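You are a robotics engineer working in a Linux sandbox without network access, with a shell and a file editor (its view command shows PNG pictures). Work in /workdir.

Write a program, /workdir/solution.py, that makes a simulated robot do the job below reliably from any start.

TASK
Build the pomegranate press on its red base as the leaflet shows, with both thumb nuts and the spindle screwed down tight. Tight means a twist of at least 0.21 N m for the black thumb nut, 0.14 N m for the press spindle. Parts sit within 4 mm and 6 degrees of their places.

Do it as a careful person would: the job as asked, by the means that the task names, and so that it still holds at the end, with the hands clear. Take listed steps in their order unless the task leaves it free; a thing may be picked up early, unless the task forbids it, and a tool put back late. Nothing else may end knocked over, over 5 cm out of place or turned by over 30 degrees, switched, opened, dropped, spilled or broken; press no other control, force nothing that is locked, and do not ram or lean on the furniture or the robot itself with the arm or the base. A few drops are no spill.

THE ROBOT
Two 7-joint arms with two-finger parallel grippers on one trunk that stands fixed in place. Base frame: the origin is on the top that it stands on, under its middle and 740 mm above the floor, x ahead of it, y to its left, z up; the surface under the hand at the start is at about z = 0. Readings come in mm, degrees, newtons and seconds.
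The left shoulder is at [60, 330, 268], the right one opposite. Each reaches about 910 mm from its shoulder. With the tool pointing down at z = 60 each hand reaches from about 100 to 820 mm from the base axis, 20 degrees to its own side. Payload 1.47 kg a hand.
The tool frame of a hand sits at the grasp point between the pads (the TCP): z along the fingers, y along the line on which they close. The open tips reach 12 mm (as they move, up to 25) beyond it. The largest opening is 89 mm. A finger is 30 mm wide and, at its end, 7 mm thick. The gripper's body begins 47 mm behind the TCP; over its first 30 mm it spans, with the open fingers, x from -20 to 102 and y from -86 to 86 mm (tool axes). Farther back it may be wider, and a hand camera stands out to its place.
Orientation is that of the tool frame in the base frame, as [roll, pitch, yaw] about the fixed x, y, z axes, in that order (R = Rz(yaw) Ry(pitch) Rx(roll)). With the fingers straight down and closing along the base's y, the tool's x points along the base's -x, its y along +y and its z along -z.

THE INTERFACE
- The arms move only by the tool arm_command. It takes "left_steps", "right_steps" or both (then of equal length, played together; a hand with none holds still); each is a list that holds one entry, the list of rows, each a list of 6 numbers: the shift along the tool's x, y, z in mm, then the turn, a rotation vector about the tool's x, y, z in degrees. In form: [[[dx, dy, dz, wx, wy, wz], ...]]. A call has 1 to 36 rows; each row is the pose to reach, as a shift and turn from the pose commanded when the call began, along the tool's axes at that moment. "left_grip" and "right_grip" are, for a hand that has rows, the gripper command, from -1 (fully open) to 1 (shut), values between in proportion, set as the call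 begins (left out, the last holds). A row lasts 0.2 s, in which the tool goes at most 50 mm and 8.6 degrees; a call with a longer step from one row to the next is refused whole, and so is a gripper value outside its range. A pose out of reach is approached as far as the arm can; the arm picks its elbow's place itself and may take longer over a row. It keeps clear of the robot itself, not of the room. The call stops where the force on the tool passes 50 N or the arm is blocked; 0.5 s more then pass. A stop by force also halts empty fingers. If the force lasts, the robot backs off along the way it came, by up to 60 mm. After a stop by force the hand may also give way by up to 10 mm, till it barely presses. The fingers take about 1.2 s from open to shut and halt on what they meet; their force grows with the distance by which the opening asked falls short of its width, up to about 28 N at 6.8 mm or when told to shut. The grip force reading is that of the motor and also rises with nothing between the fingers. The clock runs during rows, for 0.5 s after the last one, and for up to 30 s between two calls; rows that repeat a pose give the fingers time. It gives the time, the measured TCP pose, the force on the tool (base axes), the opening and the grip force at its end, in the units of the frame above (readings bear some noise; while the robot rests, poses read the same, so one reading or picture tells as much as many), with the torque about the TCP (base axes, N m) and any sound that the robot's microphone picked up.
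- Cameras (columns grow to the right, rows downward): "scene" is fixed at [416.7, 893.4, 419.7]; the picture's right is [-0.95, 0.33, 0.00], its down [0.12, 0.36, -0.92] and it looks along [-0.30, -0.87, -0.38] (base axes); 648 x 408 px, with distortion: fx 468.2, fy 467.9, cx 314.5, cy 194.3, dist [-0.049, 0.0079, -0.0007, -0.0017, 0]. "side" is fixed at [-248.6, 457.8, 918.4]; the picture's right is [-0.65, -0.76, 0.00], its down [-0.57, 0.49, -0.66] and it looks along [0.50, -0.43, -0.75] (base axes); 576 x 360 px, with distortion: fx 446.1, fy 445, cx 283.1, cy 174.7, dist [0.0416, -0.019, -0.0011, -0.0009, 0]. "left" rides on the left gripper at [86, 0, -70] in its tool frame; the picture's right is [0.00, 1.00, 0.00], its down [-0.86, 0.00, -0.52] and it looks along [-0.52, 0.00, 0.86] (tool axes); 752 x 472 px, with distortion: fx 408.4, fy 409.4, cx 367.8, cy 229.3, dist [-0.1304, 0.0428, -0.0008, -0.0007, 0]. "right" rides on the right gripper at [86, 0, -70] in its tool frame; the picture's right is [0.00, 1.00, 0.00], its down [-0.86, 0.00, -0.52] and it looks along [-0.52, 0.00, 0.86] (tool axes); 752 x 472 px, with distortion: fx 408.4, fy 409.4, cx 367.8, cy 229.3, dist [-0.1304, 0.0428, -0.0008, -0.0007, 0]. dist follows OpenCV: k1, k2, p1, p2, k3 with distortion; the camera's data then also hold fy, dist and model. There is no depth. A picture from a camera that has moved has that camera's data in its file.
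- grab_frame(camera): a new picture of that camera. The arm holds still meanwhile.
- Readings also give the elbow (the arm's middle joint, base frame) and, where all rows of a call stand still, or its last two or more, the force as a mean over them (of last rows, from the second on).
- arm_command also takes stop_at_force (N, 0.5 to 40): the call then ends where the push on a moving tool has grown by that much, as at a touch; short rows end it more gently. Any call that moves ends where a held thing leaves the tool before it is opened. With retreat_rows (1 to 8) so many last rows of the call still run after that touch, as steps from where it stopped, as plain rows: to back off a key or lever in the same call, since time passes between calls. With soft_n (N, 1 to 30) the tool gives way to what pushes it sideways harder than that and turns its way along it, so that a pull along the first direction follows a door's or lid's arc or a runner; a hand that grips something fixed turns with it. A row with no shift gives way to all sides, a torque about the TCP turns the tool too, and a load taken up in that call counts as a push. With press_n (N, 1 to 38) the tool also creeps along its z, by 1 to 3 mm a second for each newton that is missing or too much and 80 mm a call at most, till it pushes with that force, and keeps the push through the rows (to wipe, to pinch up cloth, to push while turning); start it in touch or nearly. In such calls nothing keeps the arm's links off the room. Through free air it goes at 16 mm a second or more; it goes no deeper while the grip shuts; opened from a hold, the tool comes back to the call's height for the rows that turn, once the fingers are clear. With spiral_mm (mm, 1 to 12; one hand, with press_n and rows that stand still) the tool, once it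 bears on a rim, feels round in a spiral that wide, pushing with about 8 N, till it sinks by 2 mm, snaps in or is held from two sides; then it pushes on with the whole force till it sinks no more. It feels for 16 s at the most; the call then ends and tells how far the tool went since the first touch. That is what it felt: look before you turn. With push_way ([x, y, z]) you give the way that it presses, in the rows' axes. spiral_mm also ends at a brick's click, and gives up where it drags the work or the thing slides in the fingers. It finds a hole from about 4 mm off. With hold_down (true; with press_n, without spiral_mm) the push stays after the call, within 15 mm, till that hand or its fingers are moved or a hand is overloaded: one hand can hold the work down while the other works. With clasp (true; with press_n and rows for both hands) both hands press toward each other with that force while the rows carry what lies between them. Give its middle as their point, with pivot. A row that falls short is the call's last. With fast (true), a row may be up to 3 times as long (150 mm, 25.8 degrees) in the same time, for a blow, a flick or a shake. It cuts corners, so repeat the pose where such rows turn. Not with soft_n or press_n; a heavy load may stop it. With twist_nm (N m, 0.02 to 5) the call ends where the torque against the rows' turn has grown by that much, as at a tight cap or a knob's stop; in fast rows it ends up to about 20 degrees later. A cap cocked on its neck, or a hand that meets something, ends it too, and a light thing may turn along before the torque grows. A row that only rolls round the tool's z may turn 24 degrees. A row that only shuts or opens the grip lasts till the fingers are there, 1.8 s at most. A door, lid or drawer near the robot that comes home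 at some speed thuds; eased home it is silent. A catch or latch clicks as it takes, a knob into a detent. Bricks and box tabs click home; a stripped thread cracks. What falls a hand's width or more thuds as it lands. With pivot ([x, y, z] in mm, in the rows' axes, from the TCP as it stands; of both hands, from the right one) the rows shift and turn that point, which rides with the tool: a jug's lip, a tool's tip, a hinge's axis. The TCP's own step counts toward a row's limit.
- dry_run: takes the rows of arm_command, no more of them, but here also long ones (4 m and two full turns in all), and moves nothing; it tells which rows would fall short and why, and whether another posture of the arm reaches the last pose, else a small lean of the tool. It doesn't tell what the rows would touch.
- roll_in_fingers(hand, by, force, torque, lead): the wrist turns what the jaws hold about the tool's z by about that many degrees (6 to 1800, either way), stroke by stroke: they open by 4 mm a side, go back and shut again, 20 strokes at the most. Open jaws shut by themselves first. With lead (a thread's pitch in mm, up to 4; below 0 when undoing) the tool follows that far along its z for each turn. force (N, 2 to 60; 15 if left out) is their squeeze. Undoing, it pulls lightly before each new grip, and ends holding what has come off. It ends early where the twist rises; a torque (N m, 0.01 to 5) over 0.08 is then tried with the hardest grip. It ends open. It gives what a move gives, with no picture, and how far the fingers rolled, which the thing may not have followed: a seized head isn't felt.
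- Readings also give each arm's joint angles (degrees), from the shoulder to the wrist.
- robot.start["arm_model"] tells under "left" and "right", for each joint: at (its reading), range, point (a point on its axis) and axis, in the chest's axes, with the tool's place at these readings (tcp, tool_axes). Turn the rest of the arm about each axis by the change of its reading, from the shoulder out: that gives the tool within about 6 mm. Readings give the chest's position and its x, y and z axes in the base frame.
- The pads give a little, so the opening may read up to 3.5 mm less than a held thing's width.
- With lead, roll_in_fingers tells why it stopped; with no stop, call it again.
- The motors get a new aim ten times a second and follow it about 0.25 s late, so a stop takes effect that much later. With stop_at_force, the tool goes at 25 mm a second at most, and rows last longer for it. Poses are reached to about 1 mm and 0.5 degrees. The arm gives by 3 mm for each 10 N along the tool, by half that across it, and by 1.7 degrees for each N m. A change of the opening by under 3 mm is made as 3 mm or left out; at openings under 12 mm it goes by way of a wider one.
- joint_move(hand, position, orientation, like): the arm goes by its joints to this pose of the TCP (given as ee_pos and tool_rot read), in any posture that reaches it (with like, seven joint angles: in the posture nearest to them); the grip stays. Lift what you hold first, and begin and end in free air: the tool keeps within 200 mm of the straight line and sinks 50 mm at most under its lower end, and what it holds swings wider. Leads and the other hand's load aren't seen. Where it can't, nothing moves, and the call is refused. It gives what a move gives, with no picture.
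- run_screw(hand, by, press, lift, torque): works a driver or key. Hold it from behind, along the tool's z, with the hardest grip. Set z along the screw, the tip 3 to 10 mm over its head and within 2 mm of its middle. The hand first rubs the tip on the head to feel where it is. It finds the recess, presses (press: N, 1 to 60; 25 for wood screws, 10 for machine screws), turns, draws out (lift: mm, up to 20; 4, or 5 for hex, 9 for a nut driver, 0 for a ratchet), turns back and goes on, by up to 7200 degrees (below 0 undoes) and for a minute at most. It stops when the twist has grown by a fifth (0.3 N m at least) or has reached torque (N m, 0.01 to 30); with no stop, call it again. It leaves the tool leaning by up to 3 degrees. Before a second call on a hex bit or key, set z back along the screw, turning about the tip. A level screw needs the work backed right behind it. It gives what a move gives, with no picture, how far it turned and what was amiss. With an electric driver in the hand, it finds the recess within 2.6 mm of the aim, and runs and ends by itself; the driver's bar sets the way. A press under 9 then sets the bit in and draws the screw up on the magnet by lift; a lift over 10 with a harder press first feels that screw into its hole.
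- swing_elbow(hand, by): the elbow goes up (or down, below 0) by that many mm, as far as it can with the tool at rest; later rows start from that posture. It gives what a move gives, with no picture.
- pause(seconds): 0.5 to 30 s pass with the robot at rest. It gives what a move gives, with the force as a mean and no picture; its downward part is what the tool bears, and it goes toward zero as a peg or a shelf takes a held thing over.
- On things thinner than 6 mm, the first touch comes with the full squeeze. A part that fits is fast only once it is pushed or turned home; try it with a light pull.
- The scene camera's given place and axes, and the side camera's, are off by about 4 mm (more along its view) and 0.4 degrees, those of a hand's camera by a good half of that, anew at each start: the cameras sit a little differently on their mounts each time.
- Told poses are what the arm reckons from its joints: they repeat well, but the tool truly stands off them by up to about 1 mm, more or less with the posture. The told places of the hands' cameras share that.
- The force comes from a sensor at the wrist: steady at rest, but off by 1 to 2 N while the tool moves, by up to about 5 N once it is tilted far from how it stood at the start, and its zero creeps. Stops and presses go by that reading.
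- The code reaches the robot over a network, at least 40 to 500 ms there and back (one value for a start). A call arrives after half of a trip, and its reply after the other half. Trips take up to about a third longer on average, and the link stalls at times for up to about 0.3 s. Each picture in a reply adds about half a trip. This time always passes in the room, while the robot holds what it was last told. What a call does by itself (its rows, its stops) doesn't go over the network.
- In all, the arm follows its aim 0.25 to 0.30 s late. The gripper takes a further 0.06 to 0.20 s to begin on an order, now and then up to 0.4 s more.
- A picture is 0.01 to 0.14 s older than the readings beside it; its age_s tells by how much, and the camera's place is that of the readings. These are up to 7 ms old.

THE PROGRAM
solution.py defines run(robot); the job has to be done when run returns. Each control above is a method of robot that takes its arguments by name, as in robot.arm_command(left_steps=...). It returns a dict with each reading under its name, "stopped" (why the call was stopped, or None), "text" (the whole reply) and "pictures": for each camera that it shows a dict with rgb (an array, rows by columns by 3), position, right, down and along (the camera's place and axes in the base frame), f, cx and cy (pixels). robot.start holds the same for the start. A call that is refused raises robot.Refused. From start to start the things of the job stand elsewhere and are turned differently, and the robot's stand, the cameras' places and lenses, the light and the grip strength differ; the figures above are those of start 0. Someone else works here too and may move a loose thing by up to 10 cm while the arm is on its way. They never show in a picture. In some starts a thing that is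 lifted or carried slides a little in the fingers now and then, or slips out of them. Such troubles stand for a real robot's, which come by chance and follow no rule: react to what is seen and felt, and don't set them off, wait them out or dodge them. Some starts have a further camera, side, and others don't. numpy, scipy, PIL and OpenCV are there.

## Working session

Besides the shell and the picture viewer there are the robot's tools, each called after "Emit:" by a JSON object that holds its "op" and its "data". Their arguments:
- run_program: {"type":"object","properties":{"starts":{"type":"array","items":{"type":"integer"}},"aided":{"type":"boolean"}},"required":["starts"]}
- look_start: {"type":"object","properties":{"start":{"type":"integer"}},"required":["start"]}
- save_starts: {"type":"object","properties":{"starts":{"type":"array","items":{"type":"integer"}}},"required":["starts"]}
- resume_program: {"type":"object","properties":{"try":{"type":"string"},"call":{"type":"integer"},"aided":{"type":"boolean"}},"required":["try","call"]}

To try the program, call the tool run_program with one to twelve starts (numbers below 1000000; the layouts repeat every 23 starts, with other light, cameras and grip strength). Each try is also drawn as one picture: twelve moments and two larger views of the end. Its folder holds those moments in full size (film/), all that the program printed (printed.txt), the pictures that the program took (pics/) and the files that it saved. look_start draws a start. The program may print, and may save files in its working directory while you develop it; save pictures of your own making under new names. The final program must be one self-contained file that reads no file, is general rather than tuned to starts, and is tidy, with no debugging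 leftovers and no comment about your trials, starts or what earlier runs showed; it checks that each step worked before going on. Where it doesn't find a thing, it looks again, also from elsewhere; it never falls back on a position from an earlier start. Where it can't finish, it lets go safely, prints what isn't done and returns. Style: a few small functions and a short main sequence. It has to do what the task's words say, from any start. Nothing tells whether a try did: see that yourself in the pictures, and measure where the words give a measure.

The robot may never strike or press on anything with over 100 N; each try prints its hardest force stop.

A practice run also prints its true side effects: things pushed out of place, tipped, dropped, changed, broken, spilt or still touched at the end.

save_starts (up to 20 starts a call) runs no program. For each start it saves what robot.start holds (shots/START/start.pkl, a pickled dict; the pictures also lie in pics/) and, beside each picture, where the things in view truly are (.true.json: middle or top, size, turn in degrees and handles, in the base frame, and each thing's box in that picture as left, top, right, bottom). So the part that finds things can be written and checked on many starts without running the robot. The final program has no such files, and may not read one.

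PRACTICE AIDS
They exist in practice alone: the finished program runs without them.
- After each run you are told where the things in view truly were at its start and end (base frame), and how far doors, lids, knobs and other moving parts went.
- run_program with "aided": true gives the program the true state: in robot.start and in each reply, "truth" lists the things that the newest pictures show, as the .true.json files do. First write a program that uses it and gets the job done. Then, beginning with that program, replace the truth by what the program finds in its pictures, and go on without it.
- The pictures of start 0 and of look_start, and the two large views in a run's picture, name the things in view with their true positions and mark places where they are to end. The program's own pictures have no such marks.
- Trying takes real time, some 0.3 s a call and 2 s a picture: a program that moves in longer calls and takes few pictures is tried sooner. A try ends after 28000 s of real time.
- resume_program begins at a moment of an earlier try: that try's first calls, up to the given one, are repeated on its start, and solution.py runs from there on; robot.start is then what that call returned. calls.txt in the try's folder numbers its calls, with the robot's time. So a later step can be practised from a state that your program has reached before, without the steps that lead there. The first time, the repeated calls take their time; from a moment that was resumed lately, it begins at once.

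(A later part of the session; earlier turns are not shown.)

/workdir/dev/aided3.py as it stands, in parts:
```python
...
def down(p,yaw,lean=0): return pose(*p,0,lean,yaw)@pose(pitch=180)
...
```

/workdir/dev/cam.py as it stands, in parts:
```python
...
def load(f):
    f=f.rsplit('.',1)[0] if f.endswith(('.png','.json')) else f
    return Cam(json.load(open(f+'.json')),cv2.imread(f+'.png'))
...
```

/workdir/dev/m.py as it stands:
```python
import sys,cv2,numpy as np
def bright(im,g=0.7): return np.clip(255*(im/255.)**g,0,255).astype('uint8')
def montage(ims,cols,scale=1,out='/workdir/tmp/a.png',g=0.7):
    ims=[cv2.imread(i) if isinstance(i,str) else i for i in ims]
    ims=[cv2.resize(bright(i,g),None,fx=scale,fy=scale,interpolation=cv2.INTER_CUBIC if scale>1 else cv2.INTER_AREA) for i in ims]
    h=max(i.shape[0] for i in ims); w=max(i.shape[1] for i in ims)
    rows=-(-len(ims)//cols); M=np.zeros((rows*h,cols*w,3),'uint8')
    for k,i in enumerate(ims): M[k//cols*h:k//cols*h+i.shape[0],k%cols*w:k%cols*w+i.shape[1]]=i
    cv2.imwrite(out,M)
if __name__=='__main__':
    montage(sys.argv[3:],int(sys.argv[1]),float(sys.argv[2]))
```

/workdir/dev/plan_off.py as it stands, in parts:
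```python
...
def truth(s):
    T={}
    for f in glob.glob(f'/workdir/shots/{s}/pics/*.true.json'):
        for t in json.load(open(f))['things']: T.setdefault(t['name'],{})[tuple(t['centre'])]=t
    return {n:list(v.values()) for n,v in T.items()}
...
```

View /workdir/tmp/b.png

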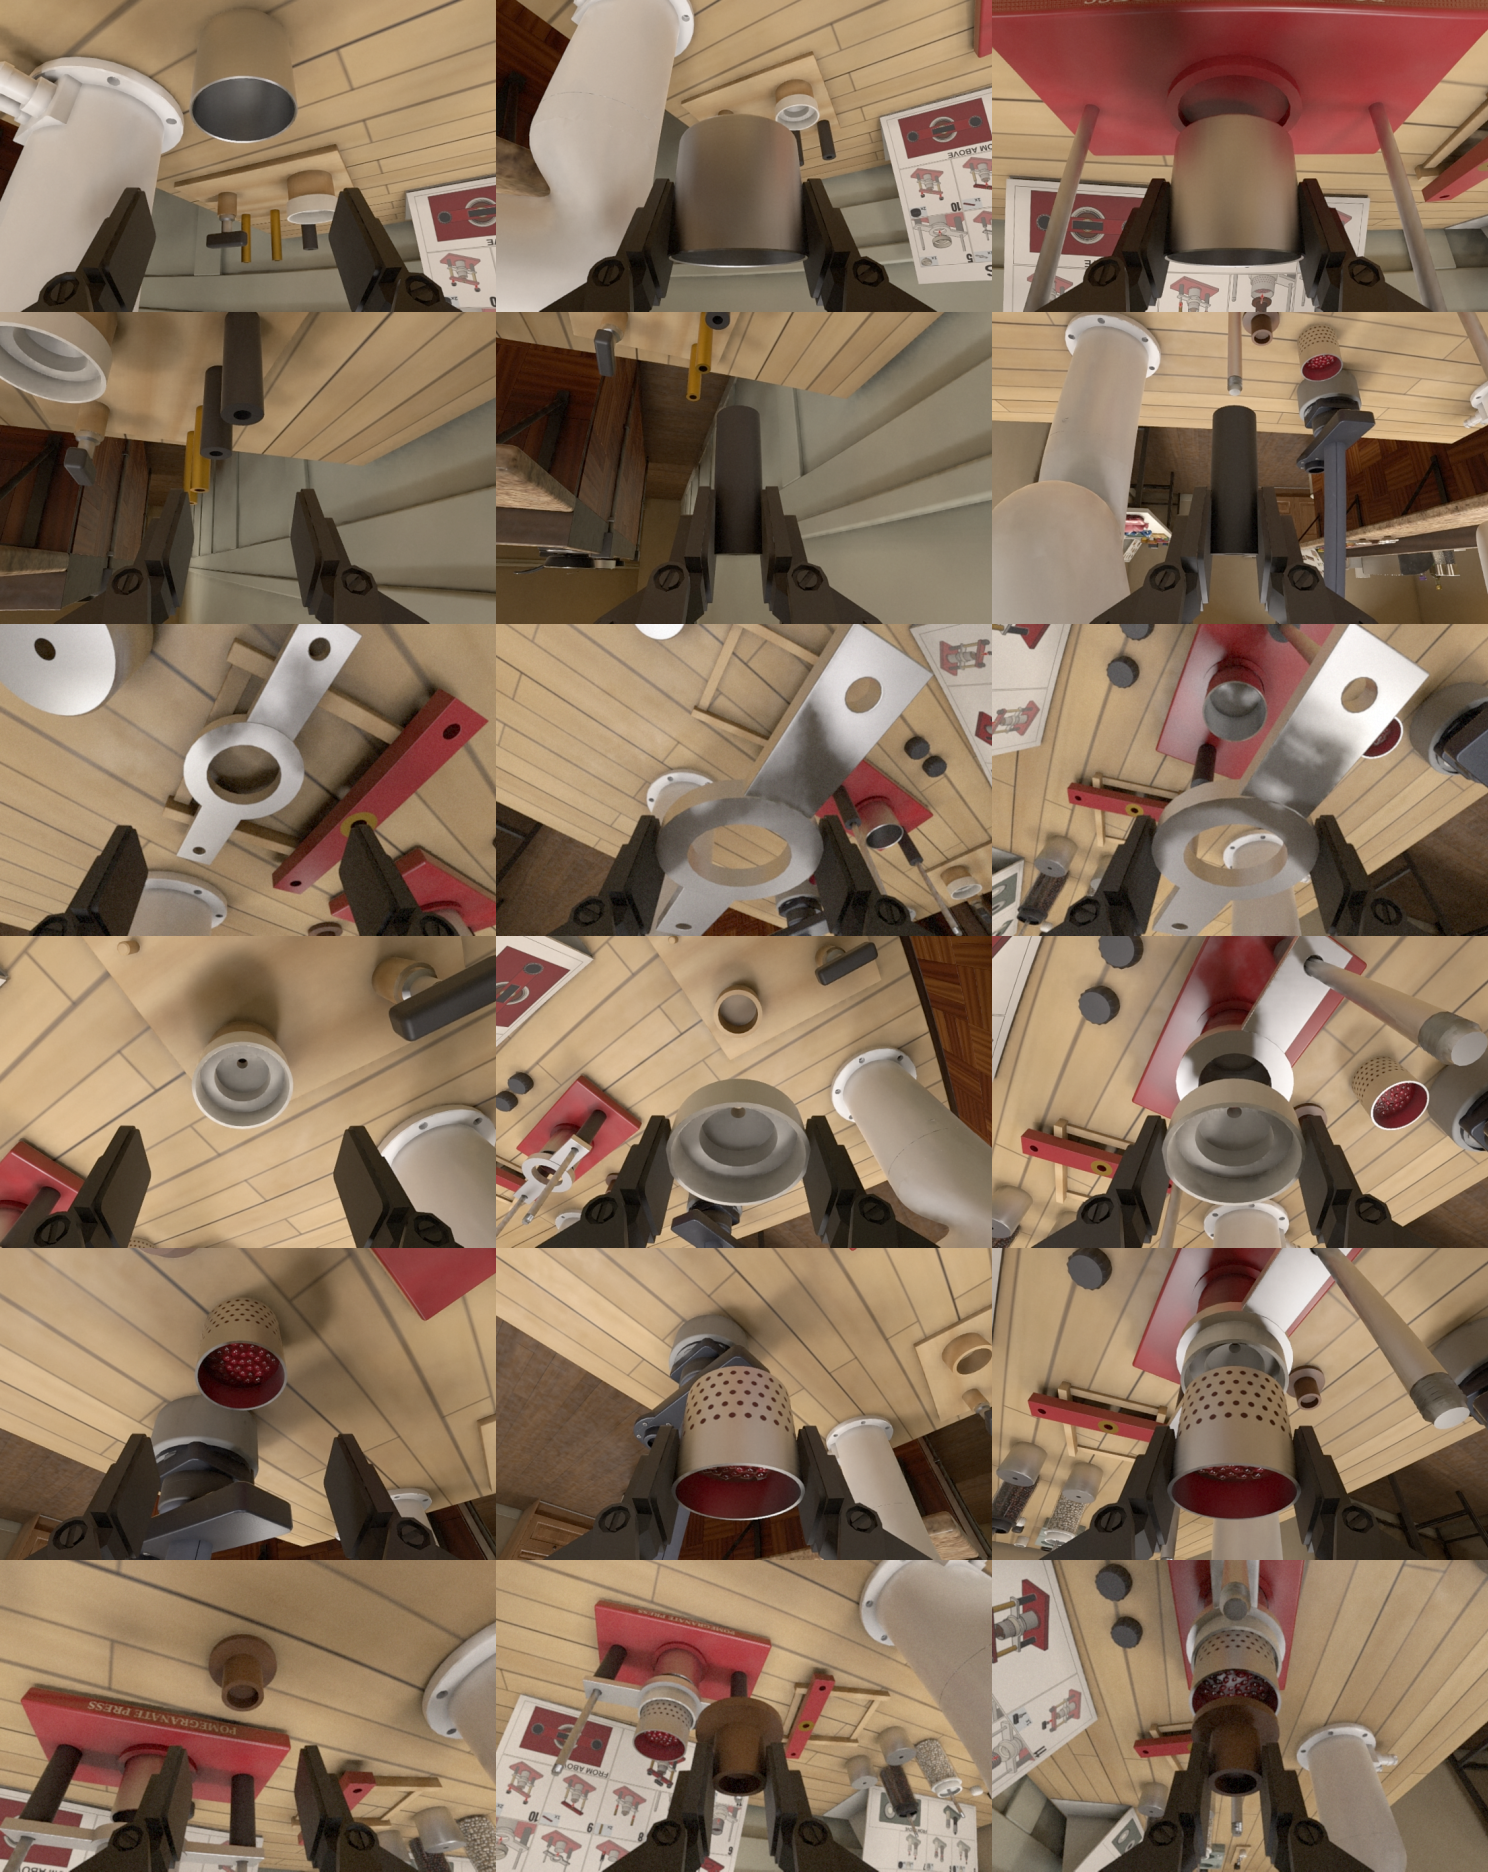

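View /workdir/tmp/a.png

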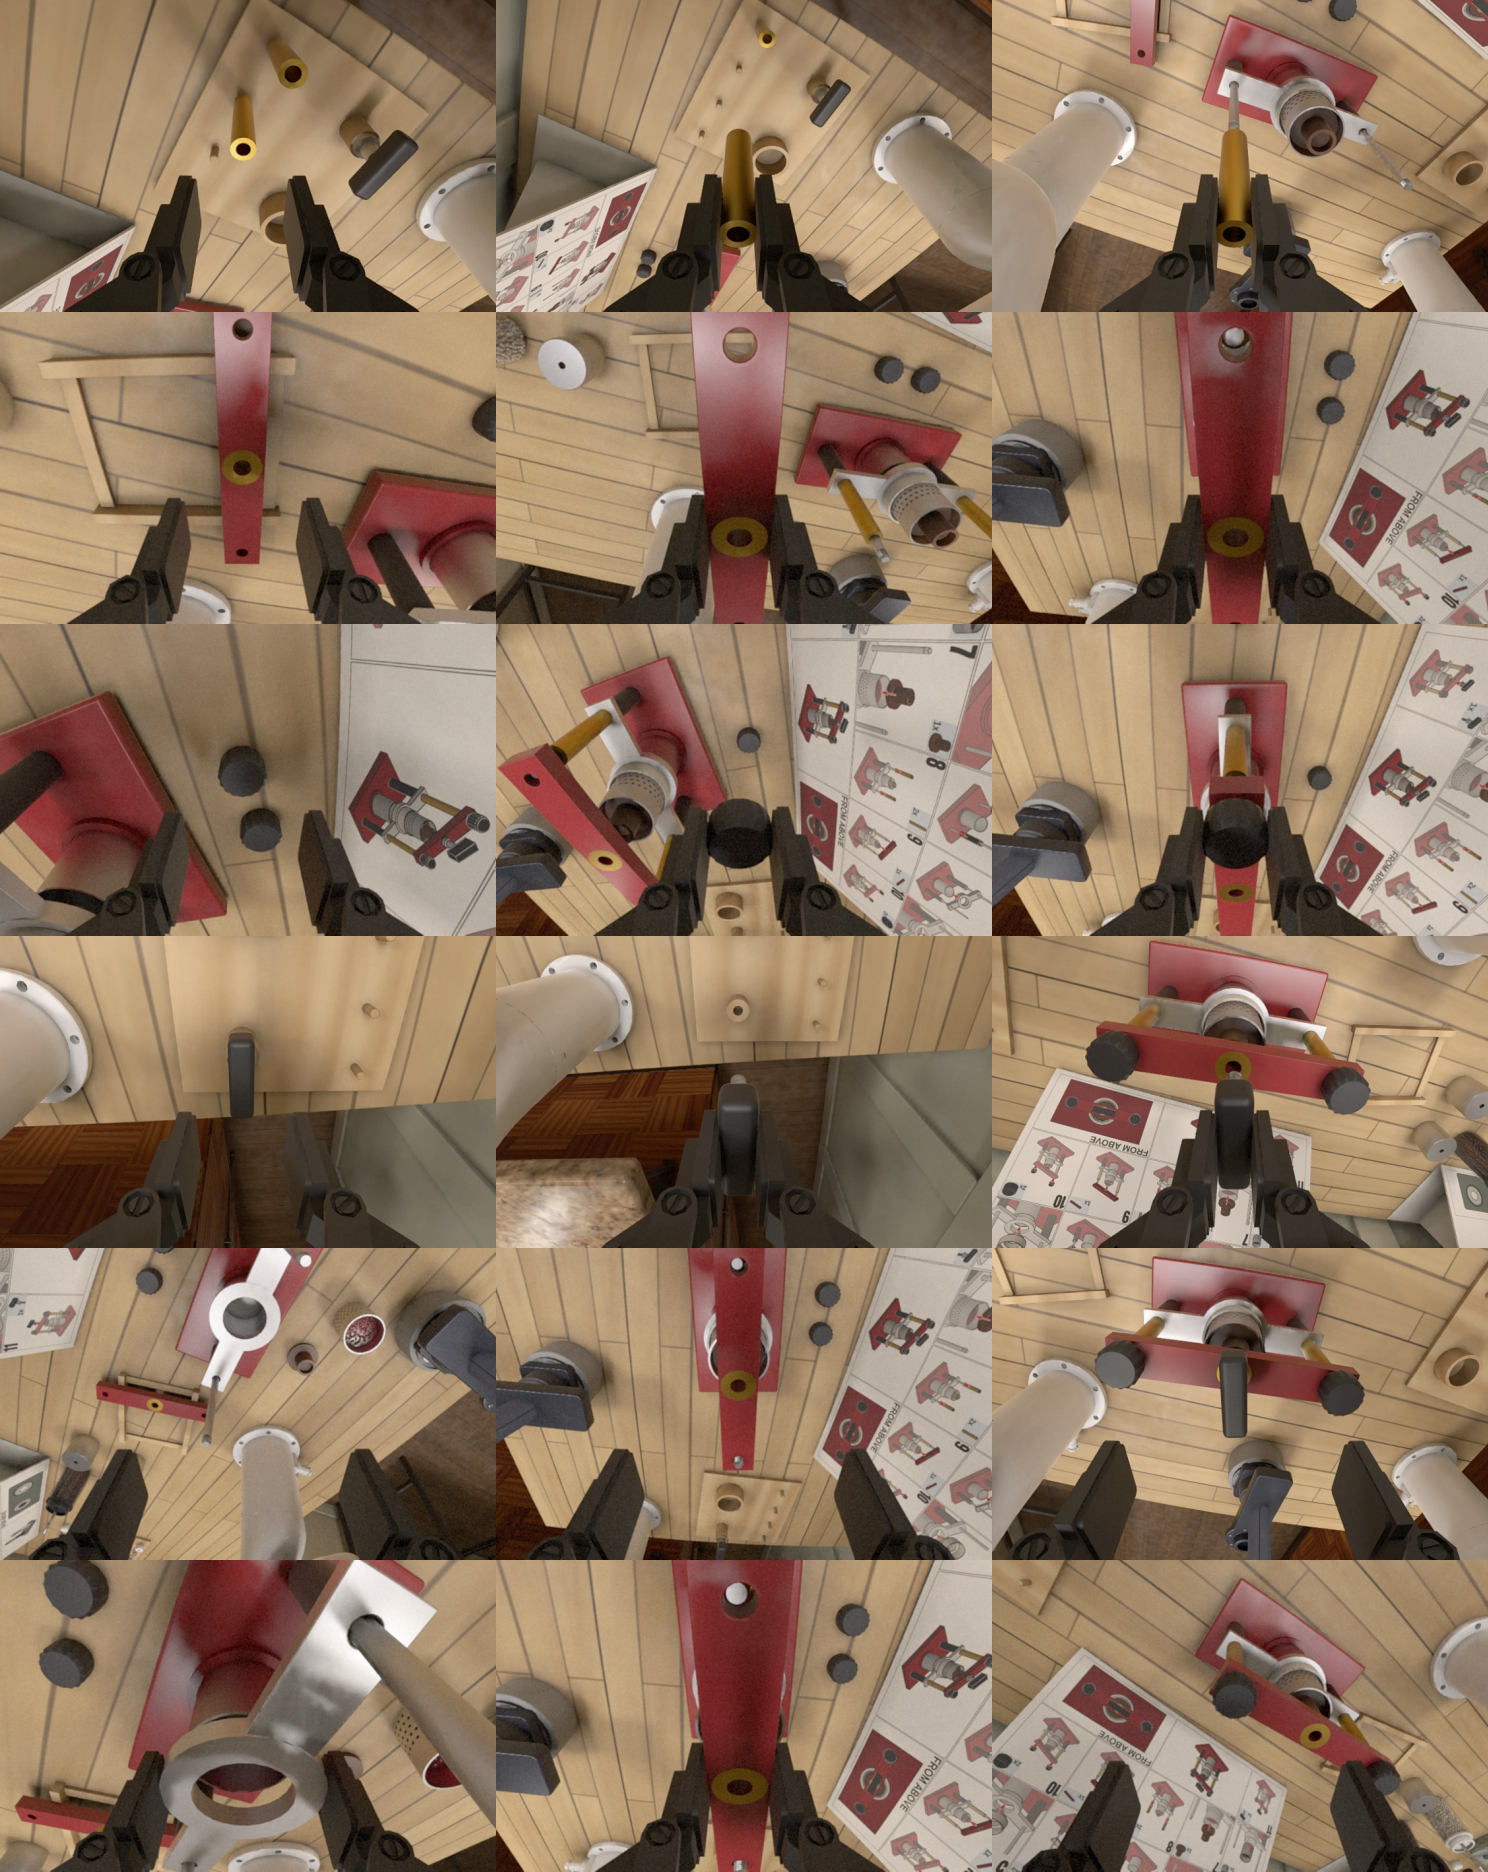

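```bash
cd /workdir; python3 - <<'E'
import sys; sys.path.insert(0,'dev')
from plan_off import truth
import numpy as np
names=set()
for s in range(23):
    T=truth(s); names|=set(T); b=T['red press base'][0]; lf=T.get('leaflet',[None])[0]
    br=T.get('funnel bridge',[None])[0]
    oth=[t for n in T for t in T[n] if any(k in n for k in('crown','jar','mill'))]
    d=sorted((round(np.hypot(*np.subtract(t['centre'][:2],br['centre'][:2]))),t['name'][:10],t['size'][0],t['foot_top_z'][1]) for t in oth)[:2] if br else None
    print(s,b['centre'][:2],b['yaw'],'leaf',lf and (lf['centre'][0]-96-b['centre'][0],lf['centre'][1]-b['centre'][1],lf['yaw']),'nuts',[(t['centre'][0]-b['centre'][0],t['centre'][1]-b['centre'][1]) for t in T.get('black thumb nut',[])],d)
print(names)
E
grep -n "leaflet" runs/013_start3/printed.txt | head; grep -n "leaflet" -B12 runs/013_start3/printed.txt | cut -c1-220 | head -30
```

```text
0 [236.0, 93.0] -89.0 leaf (187.0, -9.0, -87.0) nuts [(126.0, 117.0), (125.0, -78.0)] []
1 [255.0, 122.0] -90.0 leaf (172.0, -23.0, -91.0) nuts [(122.0, 29.0), (121.0, -85.0)] []
2 [245.0, 104.0] -84.0 leaf (171.0, -24.0, -93.0) nuts [(110.0, 44.0), (114.0, -8.0)] []
3 [308.0, 170.0] -101.0 leaf None nuts [(107.0, 50.0), (107.0, -20.0)] [(144, 'steel mill', 54.0, 50.0), (218, 'steel mill', 54.0, 50.0)]
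4 [242.0, 111.0] -86.0 leaf (191.0, -22.0, -90.0) nuts [(127.0, 104.0), (132.0, -46.0)] [(159, 'steel mill', 54.0, 50.0)]
5 [244.0, 113.0] -95.0 leaf (177.0, 34.0, -92.0) nuts [(136.0, 122.0), (100.0, 63.0)] [(176, 'steel mill', 54.0, 50.0)]
6 [256.0, 89.0] -94.0 leaf (166.0, 46.0, -90.0) nuts [(104.0, 136.0), (124.0, -18.0)] []
7 [256.0, 90.0] -101.0 leaf (166.0, 63.0, -93.0) nuts [(119.0, 122.0), (120.0, -13.0)] [(178, 'steel mill', 54.0, 50.0)]
8 [240.0, 94.0] -97.0 leaf (188.0, -44.0, -90.0) nuts [(114.0, 105.0), (104.0, 34.0)] []
9 [241.0, 117.0] -88.0 leaf (176.0, -22.0, -90.0) nuts [(116.0, 108.0), (117.0, 55.0)] []
10 [375.0, 130.0] -90.0 leaf (143.0, -42.0, -90.0) nuts [(100.0, 76.0), (106.0, -25.0)] []
11 [267.0, 111.0] -89.0 leaf (161.0, -45.0, -89.0) nuts [(111.0, 110.0), (114.0, -56.0)] []
12 [297.0, 148.0] -96.0 leaf None nuts [(77.0, 162.0), (111.0, -29.0)] [(127, 'steel mill', 54.0, 50.0), (191, 'steel mill', 54.0, 50.0)]
13 [253.0, 86.0] -91.0 leaf (183.0, -41.0, -90.0) nuts [(109.0, 115.0), (146.0, 63.0)] [(132, 'steel mill', 54.0, 50.0)]
14 [243.0, 141.0] -91.0 leaf (191.0, -113.0, -89.0) nuts [(131.0, 22.0), (116.0, -35.0)] [(107, 'steel mill', 54.0, 50.0)]
15 [254.0, 115.0] -81.0 leaf (176.0, -107.0, -89.0) nuts [(130.0, 75.0), (125.0, -48.0)] []
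16 [251.0, 97.0] -84.0 leaf (177.0, -84.0, -88.0) nuts [(126.0, 62.0), (100.0, -29.0)] [(136, 'steel mill', 54.0, 50.0)]
17 [248.0, 135.0] -100.0 leaf (177.0, -87.0, -87.0) nuts [(122.0, 56.0), (116.0, -93.0)] []
18 [270.0, 128.0] -93.0 leaf (152.0, -23.0, -88.0) nuts [(99.0, 81.0), (97.0, 30.0)] [(161, 'steel mill', 54.0, 50.0)]
19 [241.0, 108.0] -95.0 leaf (173.0, -66.0, -91.0) nuts [(128.0, 86.0), (103.0, -45.0)] []
20 [232.0, 113.0] -91.0 leaf (188.0, -64.0, -93.0) nuts [(108.0, 82.0), (116.0, 15.0)] [(84, 'steel mill', 54.0, 50.0)]
21 [241.0, 138.0] -93.0 leaf (183.0, -39.0, -90.0) nuts [(106.0, 45.0), (115.0, -95.0)] [(108, 'steel mill', 54.0, 50.0)]
22 [234.0, 139.0] -87.0 leaf (179.0, -81.0, -91.0) nuts [(101.0, -97.0), (145.0, -9.0)] [(105, 'steel mill', 54.0, 50.0)]
{'steel juice beaker', 'funnel bridge', 'steel mill crown', 'black thumb nut', 'seed basket', 'press parts board', 'red press base', 'wooden plunger', 'red crossbar', 'brass spacer', 'white drip spout', 'black spacer', 'bar rest', 'press spindle', 'leaflet'}
247:  !! moved leaflet [554.0, 121.0, 133.0] -88.0 -> [586.0, 128.0, 133.0] -89.0 0
235- bottom at 180.2 seat 172
236-  grip t=348.3 l [308.8 173.3 204.7] -101.0 w 37.5 F [-0.4, -0.3, 0.3] M [0.06, -0.04, 0.02] [-15, -45, 33, 152, 37, 71, 76] 
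237-  move t=349.6 l [308.5 173.1 234.5] -101.0 w 37.5 F [-0.1, -0.2, 0.0] M [0.03, 0.01, 0.02] [-15, -46, 31, 149, 34, 76, 77] 
238-  move t=350.6 l [308.3 173.  290.2] -101.0 w 37.5 F [-0.2, -0.2, 0.1] M [0.04, -0.01, 0.02] [-15, -46, 27, 140, 31, 85, 80] 
239-  grip t=352.3 l [308.3 173.1 290.1] -101.0 w 88.8 F [-0.1, 0.0, -0.1] M [0.01, 0.0, 0.02] [-15, -46, 27, 140, 31, 85, 79] 
240- truth [ -0.   0. 174.] 79.0 6 [158.0, 190.0]
241-== black thumb nut
242- plan right 0 12.5 5.1
243-  jump t=357.9 l [164.3 715.2 330. ] 165.2 w 88.8 F [-0.3, 0.0, 0.0] M [0.02, -0.02, 0.01] [-74, -16, 0, 116, 0, 79, -90] 
244-  jump t=360.4 r [414.  220.9 274.8] -139.8 w 88.8 F [0.3, 0.1, 0.4] M [-0.01, 0.03, -0.01] [57, 42, 1, 49, -1, 89, 17] 
245-  grip t=361.9 r [414.8 219.7 275.2] -139.8 w 54.0 F [0.2, -0.1, -0.1] M [0.02, 0.03, -0.01] [56, 42, 1, 49, -1, 89, 17] 
246-  move t=362.7 r [414.8 219.7 275.2] -139.8 w 54.0 F [0.1, -0.2, 0.0] M [0.03, 0.02, -0.01] [56, 42, 1, 49, -1, 89, 17] 
247:  !! moved leaflet [554.0, 121.0, 133.0] -88.0 -> [586.0, 128.0, 133.0] -89.0 0
```

```bash
cd /workdir; python3 - <<'E'
import pickle
L=pickle.load(open('runs/013_start3/log.pkl','rb'))['log']
last=None
for i,e in enumerate(L):
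    for t in e['truth']:
        if t['name']=='leaflet':
            print(i,e['tag'],t['centre'],t['yaw'],end=' | ')
E
echo; grep -n "swing\|jump\|==" runs/013_start3/printed.txt | cut -c1-200 | sed -n 10,70p
```

```text
2 survey [586.0, 128.0, 133.0] -89.0 | 4 survey [554.0, 121.0, 133.0] -88.0 | 5 survey [554.0, 121.0, 133.0] -88.0 | 12 steel juice beaker above [554.0, 121.0, 133.0] -88.0 | 13 steel juice beaker seated [554.0, 121.0, 133.0] -88.0 | 14 steel juice beaker done [554.0, 121.0, 133.0] -88.0 | 16 black spacer hover [554.0, 121.0, 133.0] -88.0 | 17 black spacer near [554.0, 121.0, 133.0] -88.0 | 18 black spacer closed [554.0, 121.0, 133.0] -88.0 | 20 black spacer above [554.0, 121.0, 133.0] -88.0 | 21 black spacer seated [586.0, 128.0, 133.0] -89.0 | 22 black spacer done [586.0, 128.0, 133.0] -89.0 | 28 black spacer above [586.0, 128.0, 133.0] -89.0 | 29 black spacer seated [586.0, 128.0, 133.0] -89.0 | 30 black spacer done [586.0, 128.0, 133.0] -89.0 | 36 funnel bridge above [586.0, 128.0, 133.0] -89.0 | 37 funnel bridge seated [586.0, 128.0, 133.0] -89.0 | 38 funnel bridge done [586.0, 128.0, 133.0] -89.0 | 44 white drip spout above [586.0, 128.0, 133.0] -89.0 | 45 white drip spout seated [586.0, 128.0, 133.0] -89.0 | 46 white drip spout done [586.0, 128.0, 133.0] -89.0 | 52 seed basket above [586.0, 128.0, 133.0] -89.0 | 53 seed basket seated [586.0, 128.0, 133.0] -89.0 | 54 seed basket done [586.0, 128.0, 133.0] -89.0 | 60 wooden plunger above [586.0, 128.0, 133.0] -89.0 | 61 wooden plunger seated [586.0, 128.0, 133.0] -89.0 | 62 wooden plunger done [586.0, 128.0, 133.0] -89.0 | 69 brass spacer seated [586.0, 128.0, 133.0] -89.0 | 76 brass spacer above [586.0, 128.0, 133.0] -89.0 | 77 brass spacer seated [586.0, 128.0, 133.0] -89.0 | 78 brass spacer done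 [586.0, 128.0, 133.0] -89.0 | 84 red crossbar above [586.0, 128.0, 133.0] -89.0 | 85 red crossbar seated [586.0, 128.0, 133.0] -89.0 | 86 red crossbar done [586.0, 128.0, 133.0] -89.0 | 87 black thumb nut high [586.0, 128.0, 133.0] -89.0 | 88 black thumb nut hover [586.0, 128.0, 133.0] -89.0 | 89 black thumb nut near [586.0, 128.0, 133.0] -89.0 | 90 black thumb nut closed [586.0, 128.0, 133.0] -89.0 | 91 black thumb nut lifted [586.0, 128.0, 133.0] -89.0 | 92 black thumb nut above [586.0, 128.0, 133.0] -89.0 | 93 nut turned [586.0, 128.0, 133.0] -89.0 | 94 nut turned [586.0, 128.0, 133.0] -89.0 | 95 nut turned [586.0, 128.0, 133.0] -89.0 | 97 black thumb nut high [586.0, 128.0, 133.0] -89.0 | 98 black thumb nut hover [586.0, 128.0, 133.0] -89.0 | 99 black thumb nut near [586.0, 128.0, 133.0] -89.0 | 100 black thumb nut closed [586.0, 128.0, 133.0] -89.0 | 101 black thumb nut lifted [586.0, 128.0, 133.0] -89.0 | 102 black thumb nut above [586.0, 128.0, 133.0] -89.0 | 103 nut turned [586.0, 128.0, 133.0] -89.0 | 104 nut turned [586.0, 128.0, 133.0] -89.0 | 105 nut turned [586.0, 128.0, 133.0] -89.0 | 106 black thumb nut done [586.0, 128.0, 133.0] -89.0 | 112 press spindle above [586.0, 128.0, 133.0] -89.0 | 113 press spindle seated [586.0, 128.0, 133.0] -89.0 | 114 spindle turned [586.0, 128.0, 133.0] -89.0 | 115 spindle turned [586.0, 128.0, 133.0] -89.0 | 116 spindle turned [586.0, 128.0, 133.0] -89.0 | 117 press spindle done [586.0, 128.0, 133.0] -89.0 | 
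11:== steel juice beaker
13:  jump t=32.0 l [163.9 715.6 330. ] 165.1 w 88.8 F [-0.3, 0.2, 0.1] M [-0.03, -0.02, 0.0] [-74, -16, 0, 116, 0, 79, -90] 
14:  jump t=35.0 r [106.4 -70.1 275.1] 170.1 w 88.8 F [0.2, -0.1, 0.0] M [0.01, 0.03, -0.01] [82, -43, -2, 145, -1, 78, 91] 
23:  swing t=51.7 r [308.3 170.  255.2] -70.9 w 56.0 F [0.2, 0.0, -0.7] M [0.01, 0.03, -0.01] [85, 17, -25, 92, 8, 72, -50] 
33:== black spacer
35:  jump t=64.4 r [ 443.9 -152.8  289.4] -65.1 w 88.8 F [0.2, 0.2, -0.6] M [-0.08, 0.0, -0.02] [44, -4, 0, 117, -36, 83, -62] 
44:  swing t=79.8 r [440.1  10.6 268.5] -136.3 w 20.4 F [-0.2, 0.5, -0.9] M [-0.1, 0.01, 0.04] [42, 57, -1, 26, -1, 136, -2] ['right hand out of reach, approached as far as the arm can: row 10 (row 10
56:== black spacer
58:  jump t=96.7 r [ 447.7 -207.2  289.2] -54.8 w 88.8 F [0.0, 0.0, -0.2] M [-0.01, -0.01, 0.0] [38, -16, 0, 130, -40, 73, -73] 
67:  swing t=112.8 r [301.8  92.  269.4] 168.9 w 21.3 F [-0.8, 0.5, 0.3] M [-0.06, -0.14, 0.01] [46, 17, -2, 92, 31, 94, 51] 
78:== funnel bridge
80:  jump t=130.3 r [ 398.8 -520.9  329.5] 60.0 w 88.8 F [0.3, -0.2, 0.3] M [0.02, 0.06, -0.01] [-29, -17, 0, 118, 0, 80, 90] 
81:  jump t=132.9 l [227.9 440.3 274.8] -145.9 w 88.8 F [-0.4, 0.2, -0.2] M [-0.02, -0.03, 0.02] [-32, -52, 0, 148, 0, 90, 1] 
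90:  swing t=148.7 l [307.8 168.4 254.6] 104.0 w 69.7 F [-0.3, 0.0, -1.3] M [0.01, -0.01, 0.0] [13, -34, 19, 141, 6, 76, -49] 
102:== white drip spout
104:  jump t=165.4 l [164.9 715.1 330.1] 165.3 w 88.8 F [-0.5, 0.2, 0.1] M [-0.01, -0.05, 0.0] [-75, -15, 0, 116, 0, 79, -89] 
105:  jump t=167.5 r [ 349.8 -190.7  280.1] 155.2 w 88.8 F [0.1, 0.0, 0.0] M [0.01, 0.02, -0.01] [24, -31, 1, 137, 0, 74, 50] 
114:  swing t=182.7 r [307.8 170.7 260.6] -131.0 w 59.6 F [0.3, -0.2, -0.1] M [0.04, 0.04, -0.01] [46, 17, 21, 91, -6, 73, 19] 
126:== seed basket
128:  jump t=198.2 r [ 401.  -519.   330.2] 60.1 w 88.5 F [-0.1, -0.4, 0.0] M [0.06, -0.01, -0.01] [-29, -17, 0, 118, 0, 80, 91] 
129:  jump t=201.9 l [163.7  84.3 274.4] 160.0 w 88.8 F [-0.5, 0.2, 0.0] M [-0.03, -0.04, 0.01] [66, -43, 1, 145, 1, 78, 46] 
138:  swing t=217.1 l [308.1 170.4 254.5] 79.2 w 51.5 F [-0.1, 0.2, -0.8] M [-0.01, -0.01, 0.01] [76, -45, -34, 143, -23, 77, -45] 
148:== wooden plunger
150:  jump t=229.9 l [157.2 197.6 274.6] 134.0 w 88.8 F [-0.3, 0.0, 0.1] M [0.01, 0.0, -0.01] [50, -51, 1, 147, 2, 99, 5] 
159:  swing t=244.6 l [312.2 172.1 255.2] -160.9 w 24.4 F [0.0, 0.0, -0.2] M [0.02, 0.02, 0.01] [28, -26, -3, 136, 9, 81, 42] 
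171:== brass spacer
173:  jump t=259.4 l [165.4 715.2 329.9] 165.1 w 88.8 F [-0.2, 0.1, 0.0] M [0.01, -0.01, 0.02] [-74, -16, 0, 116, 0, 79, -90] 
174:  jump t=261.8 r [ 457.4 -269.   301.9] 125.1 w 88.5 F [0.0, -0.1, 0.1] M [0.02, 0.0, -0.01] [8, -15, 0, 120, 0, 74, 64] 
183:  swing t=279.1 r [323.5 246.8 281.3] -101.2 w 14.8 F [0.6, -0.2, -0.8] M [0.06, 0.07, -0.01] [49, 37, 30, 60, -18, 87, -5] 
195:== brass spacer
197:  jump t=294.8 r [ 460.6 -321.5  301.5] 174.7 w 88.5 F [-0.1, 0.2, -0.2] M [-0.02, -0.01, -0.01] [2, -15, -1, 121, 0, 74, 7] 
206:  swing t=310.3 r [293.2  93.7 281.1] -101.0 w 15.7 F [0.4, -0.2, -1.1] M [0.03, 0.05, -0.01] [33, 1, 29, 107, -1, 72, -17] 
217:== red crossbar
219:  jump t=325.3 r [ 399.5 -520.6  329.8] 60.1 w 88.8 F [0.4, -0.1, 0.1] M [0.01, 0.06, 0.0] [-29, -17, 0, 118, 0, 80, 91] 
220:  jump t=327.9 l [242.9 356.5 274.9] -171.1 w 88.8 F [0.0, -0.2, -0.1] M [0.05, 0.02, 0.01] [-8, -49, 0, 147, 0, 95, 1] 
229:  swing t=342.6 l [308.4 172.5 254.8] -101.0 w 28.0 F [0.0, 0.0, -1.8] M [0.01, 0.02, 0.01] [-14, -46, 29, 146, 33, 79, 78] 
241:== black thumb nut
243:  jump t=357.9 l [164.3 715.2 330. ] 165.2 w 88.8 F [-0.3, 0.0, 0.0] M [0.02, -0.02, 0.01] [-74, -16, 0, 116, 0, 79, -90] 
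244:  jump t=360.4 r [414.  220.9 274.8] -139.8 w 88.8 F [0.3, 0.1, 0.4] M [-0.01, 0.03, -0.01] [57, 42, 1, 49, -1, 89, 17] 
255:  swing t=378.9 r [322.6 246.  254.9] 18.9 w 29.7 F [0.4, 0.0, 0.4] M [0.01, 0.06, -0.02] [48, 36, 29, 66, -17, 82, -125] 
327: == stroke 10 twist [0.16, 0.17, 0.19, 0.23, 0.27, 0.23, 0.25, 0.47]
336:== black thumb nut
338:  jump t=508.5 r [414.9 149.9 275.5] 129.9 w 88.8 F [0.2, 0.1, 0.1] M [-0.01, 0.05, -0.01] [54, 25, 0, 76, 0, 79, 104] 
347:  swing t=527.5 r [293.1  93.7 255.3] 8.9 w 29.7 F [0.3, 0.1, 0.2] M [0.0, 0.06, -0.01] [35, 2, 26, 111, -1, 68, -127] 
436: == stroke 10 twist [0.06, 0.08, 0.04, 0.07, 0.09, 0.09, 0.08, 0.06, 0.07, 0.09, 0.06, 0.06, 0.09, 0.07, 0.08, 0.1, 0.08, 0.11, 0.1, 0.12, 0.12, 0.14, 0.14, 0.18, 0.23]
445:== press spindle
447:  jump t=675.0 r [ 360.2 -305.   297.8] -84.8 w 88.8 F [0.4, -0.5, 0.4] M [0.09, 0.07, 0.0] [6, -35, -1, 137, 0, 78, -90] 
462:  swing t=691.3 r [308.  170.  277.3] 9.1 w 16.0 F [0.3, -0.1, -0.5] M [0.03, 0.07, -0.01] [42, 18, 26, 88, -8, 76, -120] 
534: == stroke 10 twist [0.15, 0.14, 0.2, 0.22, 0.25, 0.23, 0.73]
543:  jump t=829.1 r [ 398.9 -520.2  329.8] 59.8 w 88.8 F [0.7, 0.0, 0.1] M [0.0, 0.13, 0.0] [-29, -18, 0, 118, 0, 80, 91] 
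```

```bash
mkdir -p /workdir/src; cd /workdir; cat > src/a_geometry.py <<'E'
"""Builds the pomegranate press on its base, part by part, guided by the two hand cameras.

Lengths are in mm and angles in degrees. A pose is a 4 x 4 matrix in the robot's base frame.
A part's own frame lies in the middle of its underside, with x along its length and z up.
"""
from dataclasses import dataclass, field

import cv2
import numpy as np
from numpy.linalg import inv, norm
from scipy.spatial.transform import Rotation


class Trouble(Exception):
    """A step did not work out."""


# ---------------------------------------------------------------- poses

def pose(x=0, y=0, z=0, roll=0, pitch=0, yaw=0):
    T = np.eye(4)
    T[:3, :3] = Rotation.from_euler('xyz', [roll, pitch, yaw], degrees=True).as_matrix()
    T[:3, 3] = x, y, z
    return T


def from_row(row):
    """The pose given by a shift and a rotation vector."""
    T = pose(*row[:3])
    T[:3, :3] = Rotation.from_rotvec(row[3:], degrees=True).as_matrix()
    return T


def to_row(T):
    return np.r_[T[:3, 3], Rotation.from_matrix(T[:3, :3]).as_rotvec(degrees=True)]


def apply(T, points):
    return points @ T[:3, :3].T + T[:3, 3]


def wrap(angle):
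    return (angle + 180) % 360 - 180


def heading(T):
    return np.degrees(np.arctan2(-T[0, 1], T[1, 1]))


def tilt(T):
    return np.degrees(np.arccos(min(1, T[2, 2])))


def apart(A, B):
    """The distance between two poses as seen from above."""
    return norm(A[:2, 3] - B[:2, 3])


def raised(T, by):
    return pose(z=by) @ T


def at_height(T, z):
    return raised(T, z - T[2, 3])


def pointing_down(x, y, z, yaw, lean=0):
    """A hand pose; a lean of 25 makes its camera look straight down."""
    return pose(x, y, z, 0, lean, yaw) @ pose(pitch=180)


# ---------------------------------------------------------------- shapes

def circle(x, radius, z):
    """Edge points, each as a place and a direction."""
    a = np.linspace(0, 2 * np.pi, int(16 + 2 * radius), endpoint=False)
    return np.c_[x + radius * np.cos(a), radius * np.sin(a), z + 0 * a, -np.sin(a), np.cos(a), 0 * a]


def segment(start, end, spacing=2.5):
    way = np.subtract(end, start)
    n = int(norm(way) / spacing) + 1
    return np.c_[start + np.outer((np.arange(n) + .5) / n, way), np.tile(way / norm(way), (n, 1))]


def rectangle(a, b, z):
    corners = [(a, b, z), (-a, b, z), (-a, -b, z), (a, -b, z)]
    return np.vstack([segment(corners[i - 1], corners[i]) for i in range(4)])


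def flanks(eye, x, radius, low, high):
    """The two straight sides of an upright cylinder as seen from the eye."""
    toward = np.arctan2(eye[1], eye[0] - x)
    spread = np.arccos(radius / max(radius, np.hypot(eye[1], eye[0] - x)))
    feet = [(x + radius * np.cos(a), radius * np.sin(a)) for a in (toward - spread, toward + spread)]
    return np.vstack([segment((*foot, low), (*foot, high)) for foot in feet])


def sight_lines(points, eye, reach):
    """Samples on the way from each point to the eye."""
    way = eye - points
    length = norm(way, axis=1)[:, None]
    return points[:, None] + way[:, None] * np.minimum(np.arange(0, reach, 3.) / length, 1)[..., None]


@dataclass(eq=False)
class Shape:
    name: str
    colour: str
    stands_at: float                                # height of its underside at the start
    cylinders: list = field(default_factory=list)   # x, radius, low, high
    slabs: list = field(default_factory=list)       # half length, half width, low, high
    rims: list = field(default_factory=list)        # x, radius, z

    @property
    def height(self):
        return max(solid[3] for solid in self.cylinders + self.slabs)

    def contains(self, points, skin=.4):
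        x, y, z = np.moveaxis(points, -1, 0)
        inside = np.zeros(x.shape, bool)
        for at, radius, low, high in self.cylinders:
            inside |= (np.hypot(x - at, y) < radius - skin) & (z > low + skin) & (z < high - skin)
        for a, b, low, high in self.slabs:
            inside |= (abs(x) < a - skin) & (abs(y) < b - skin) & (z > low + skin) & (z < high - skin)
        return inside

    def outline(self, eye):
        """The edge points that face the eye, which is given in the shape's own frame."""
        edges = [circle(*rim) for rim in self.rims]
        for x, radius, low, high in self.cylinders:
            edges += [circle(x, radius, low), circle(x, radius, high), flanks(eye, x, radius, low, high)]
        for a, b, low, high in self.slabs:
            edges += [rectangle(a, b, low), rectangle(a, b, high)]
        edges = np.vstack(edges)
        return edges[~self.contains(sight_lines(edges[:, :3], eye, 30)).any(1)]
E
cat > /workdir/dev/data.py <<'E'
import pickle,glob,sys
sys.path.insert(0,'/workdir/dev')
RUNS=['012_start0','012_start1','013_start2','013_start3','013_start5','013_start7','013_start9','013_start12']
def log(r): return pickle.load(open(f'/workdir/runs/{r}/log.pkl','rb'))['log']
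E
python3 - <<'E'
import sys; sys.path.insert(0,'/workdir/dev')
from data import *
from m import *
L=log('013_start2'); L7=log('013_start7')
def crop(e,c,s=110): 
    im=e['pic']['rgb'][...,::-1]; return im[max(0,c[1]-s):c[1]+s,max(0,c[0]-s):c[0]+s]
g=lambda t,L=L:[e for e in L if e['tag']==t][0]
ims=[crop(g('white drip spout near'),(368,250),130),crop(g('wooden plunger near'),(368,230),130),crop(g('press spindle near'),(368,240),130),crop(g('black thumb nut near'),(368,250),130),crop(g('white drip spout hover'),(640,110),110),crop(g('brass spacer hover'),(560,220),130),crop(g('steel juice beaker near'),(368,200),130),crop(g('seed basket above'),(640,200),130),crop(g('black spacer above'),(368,110),110)]
montage(ims,3,2)
E
```

```text
(no output)
```

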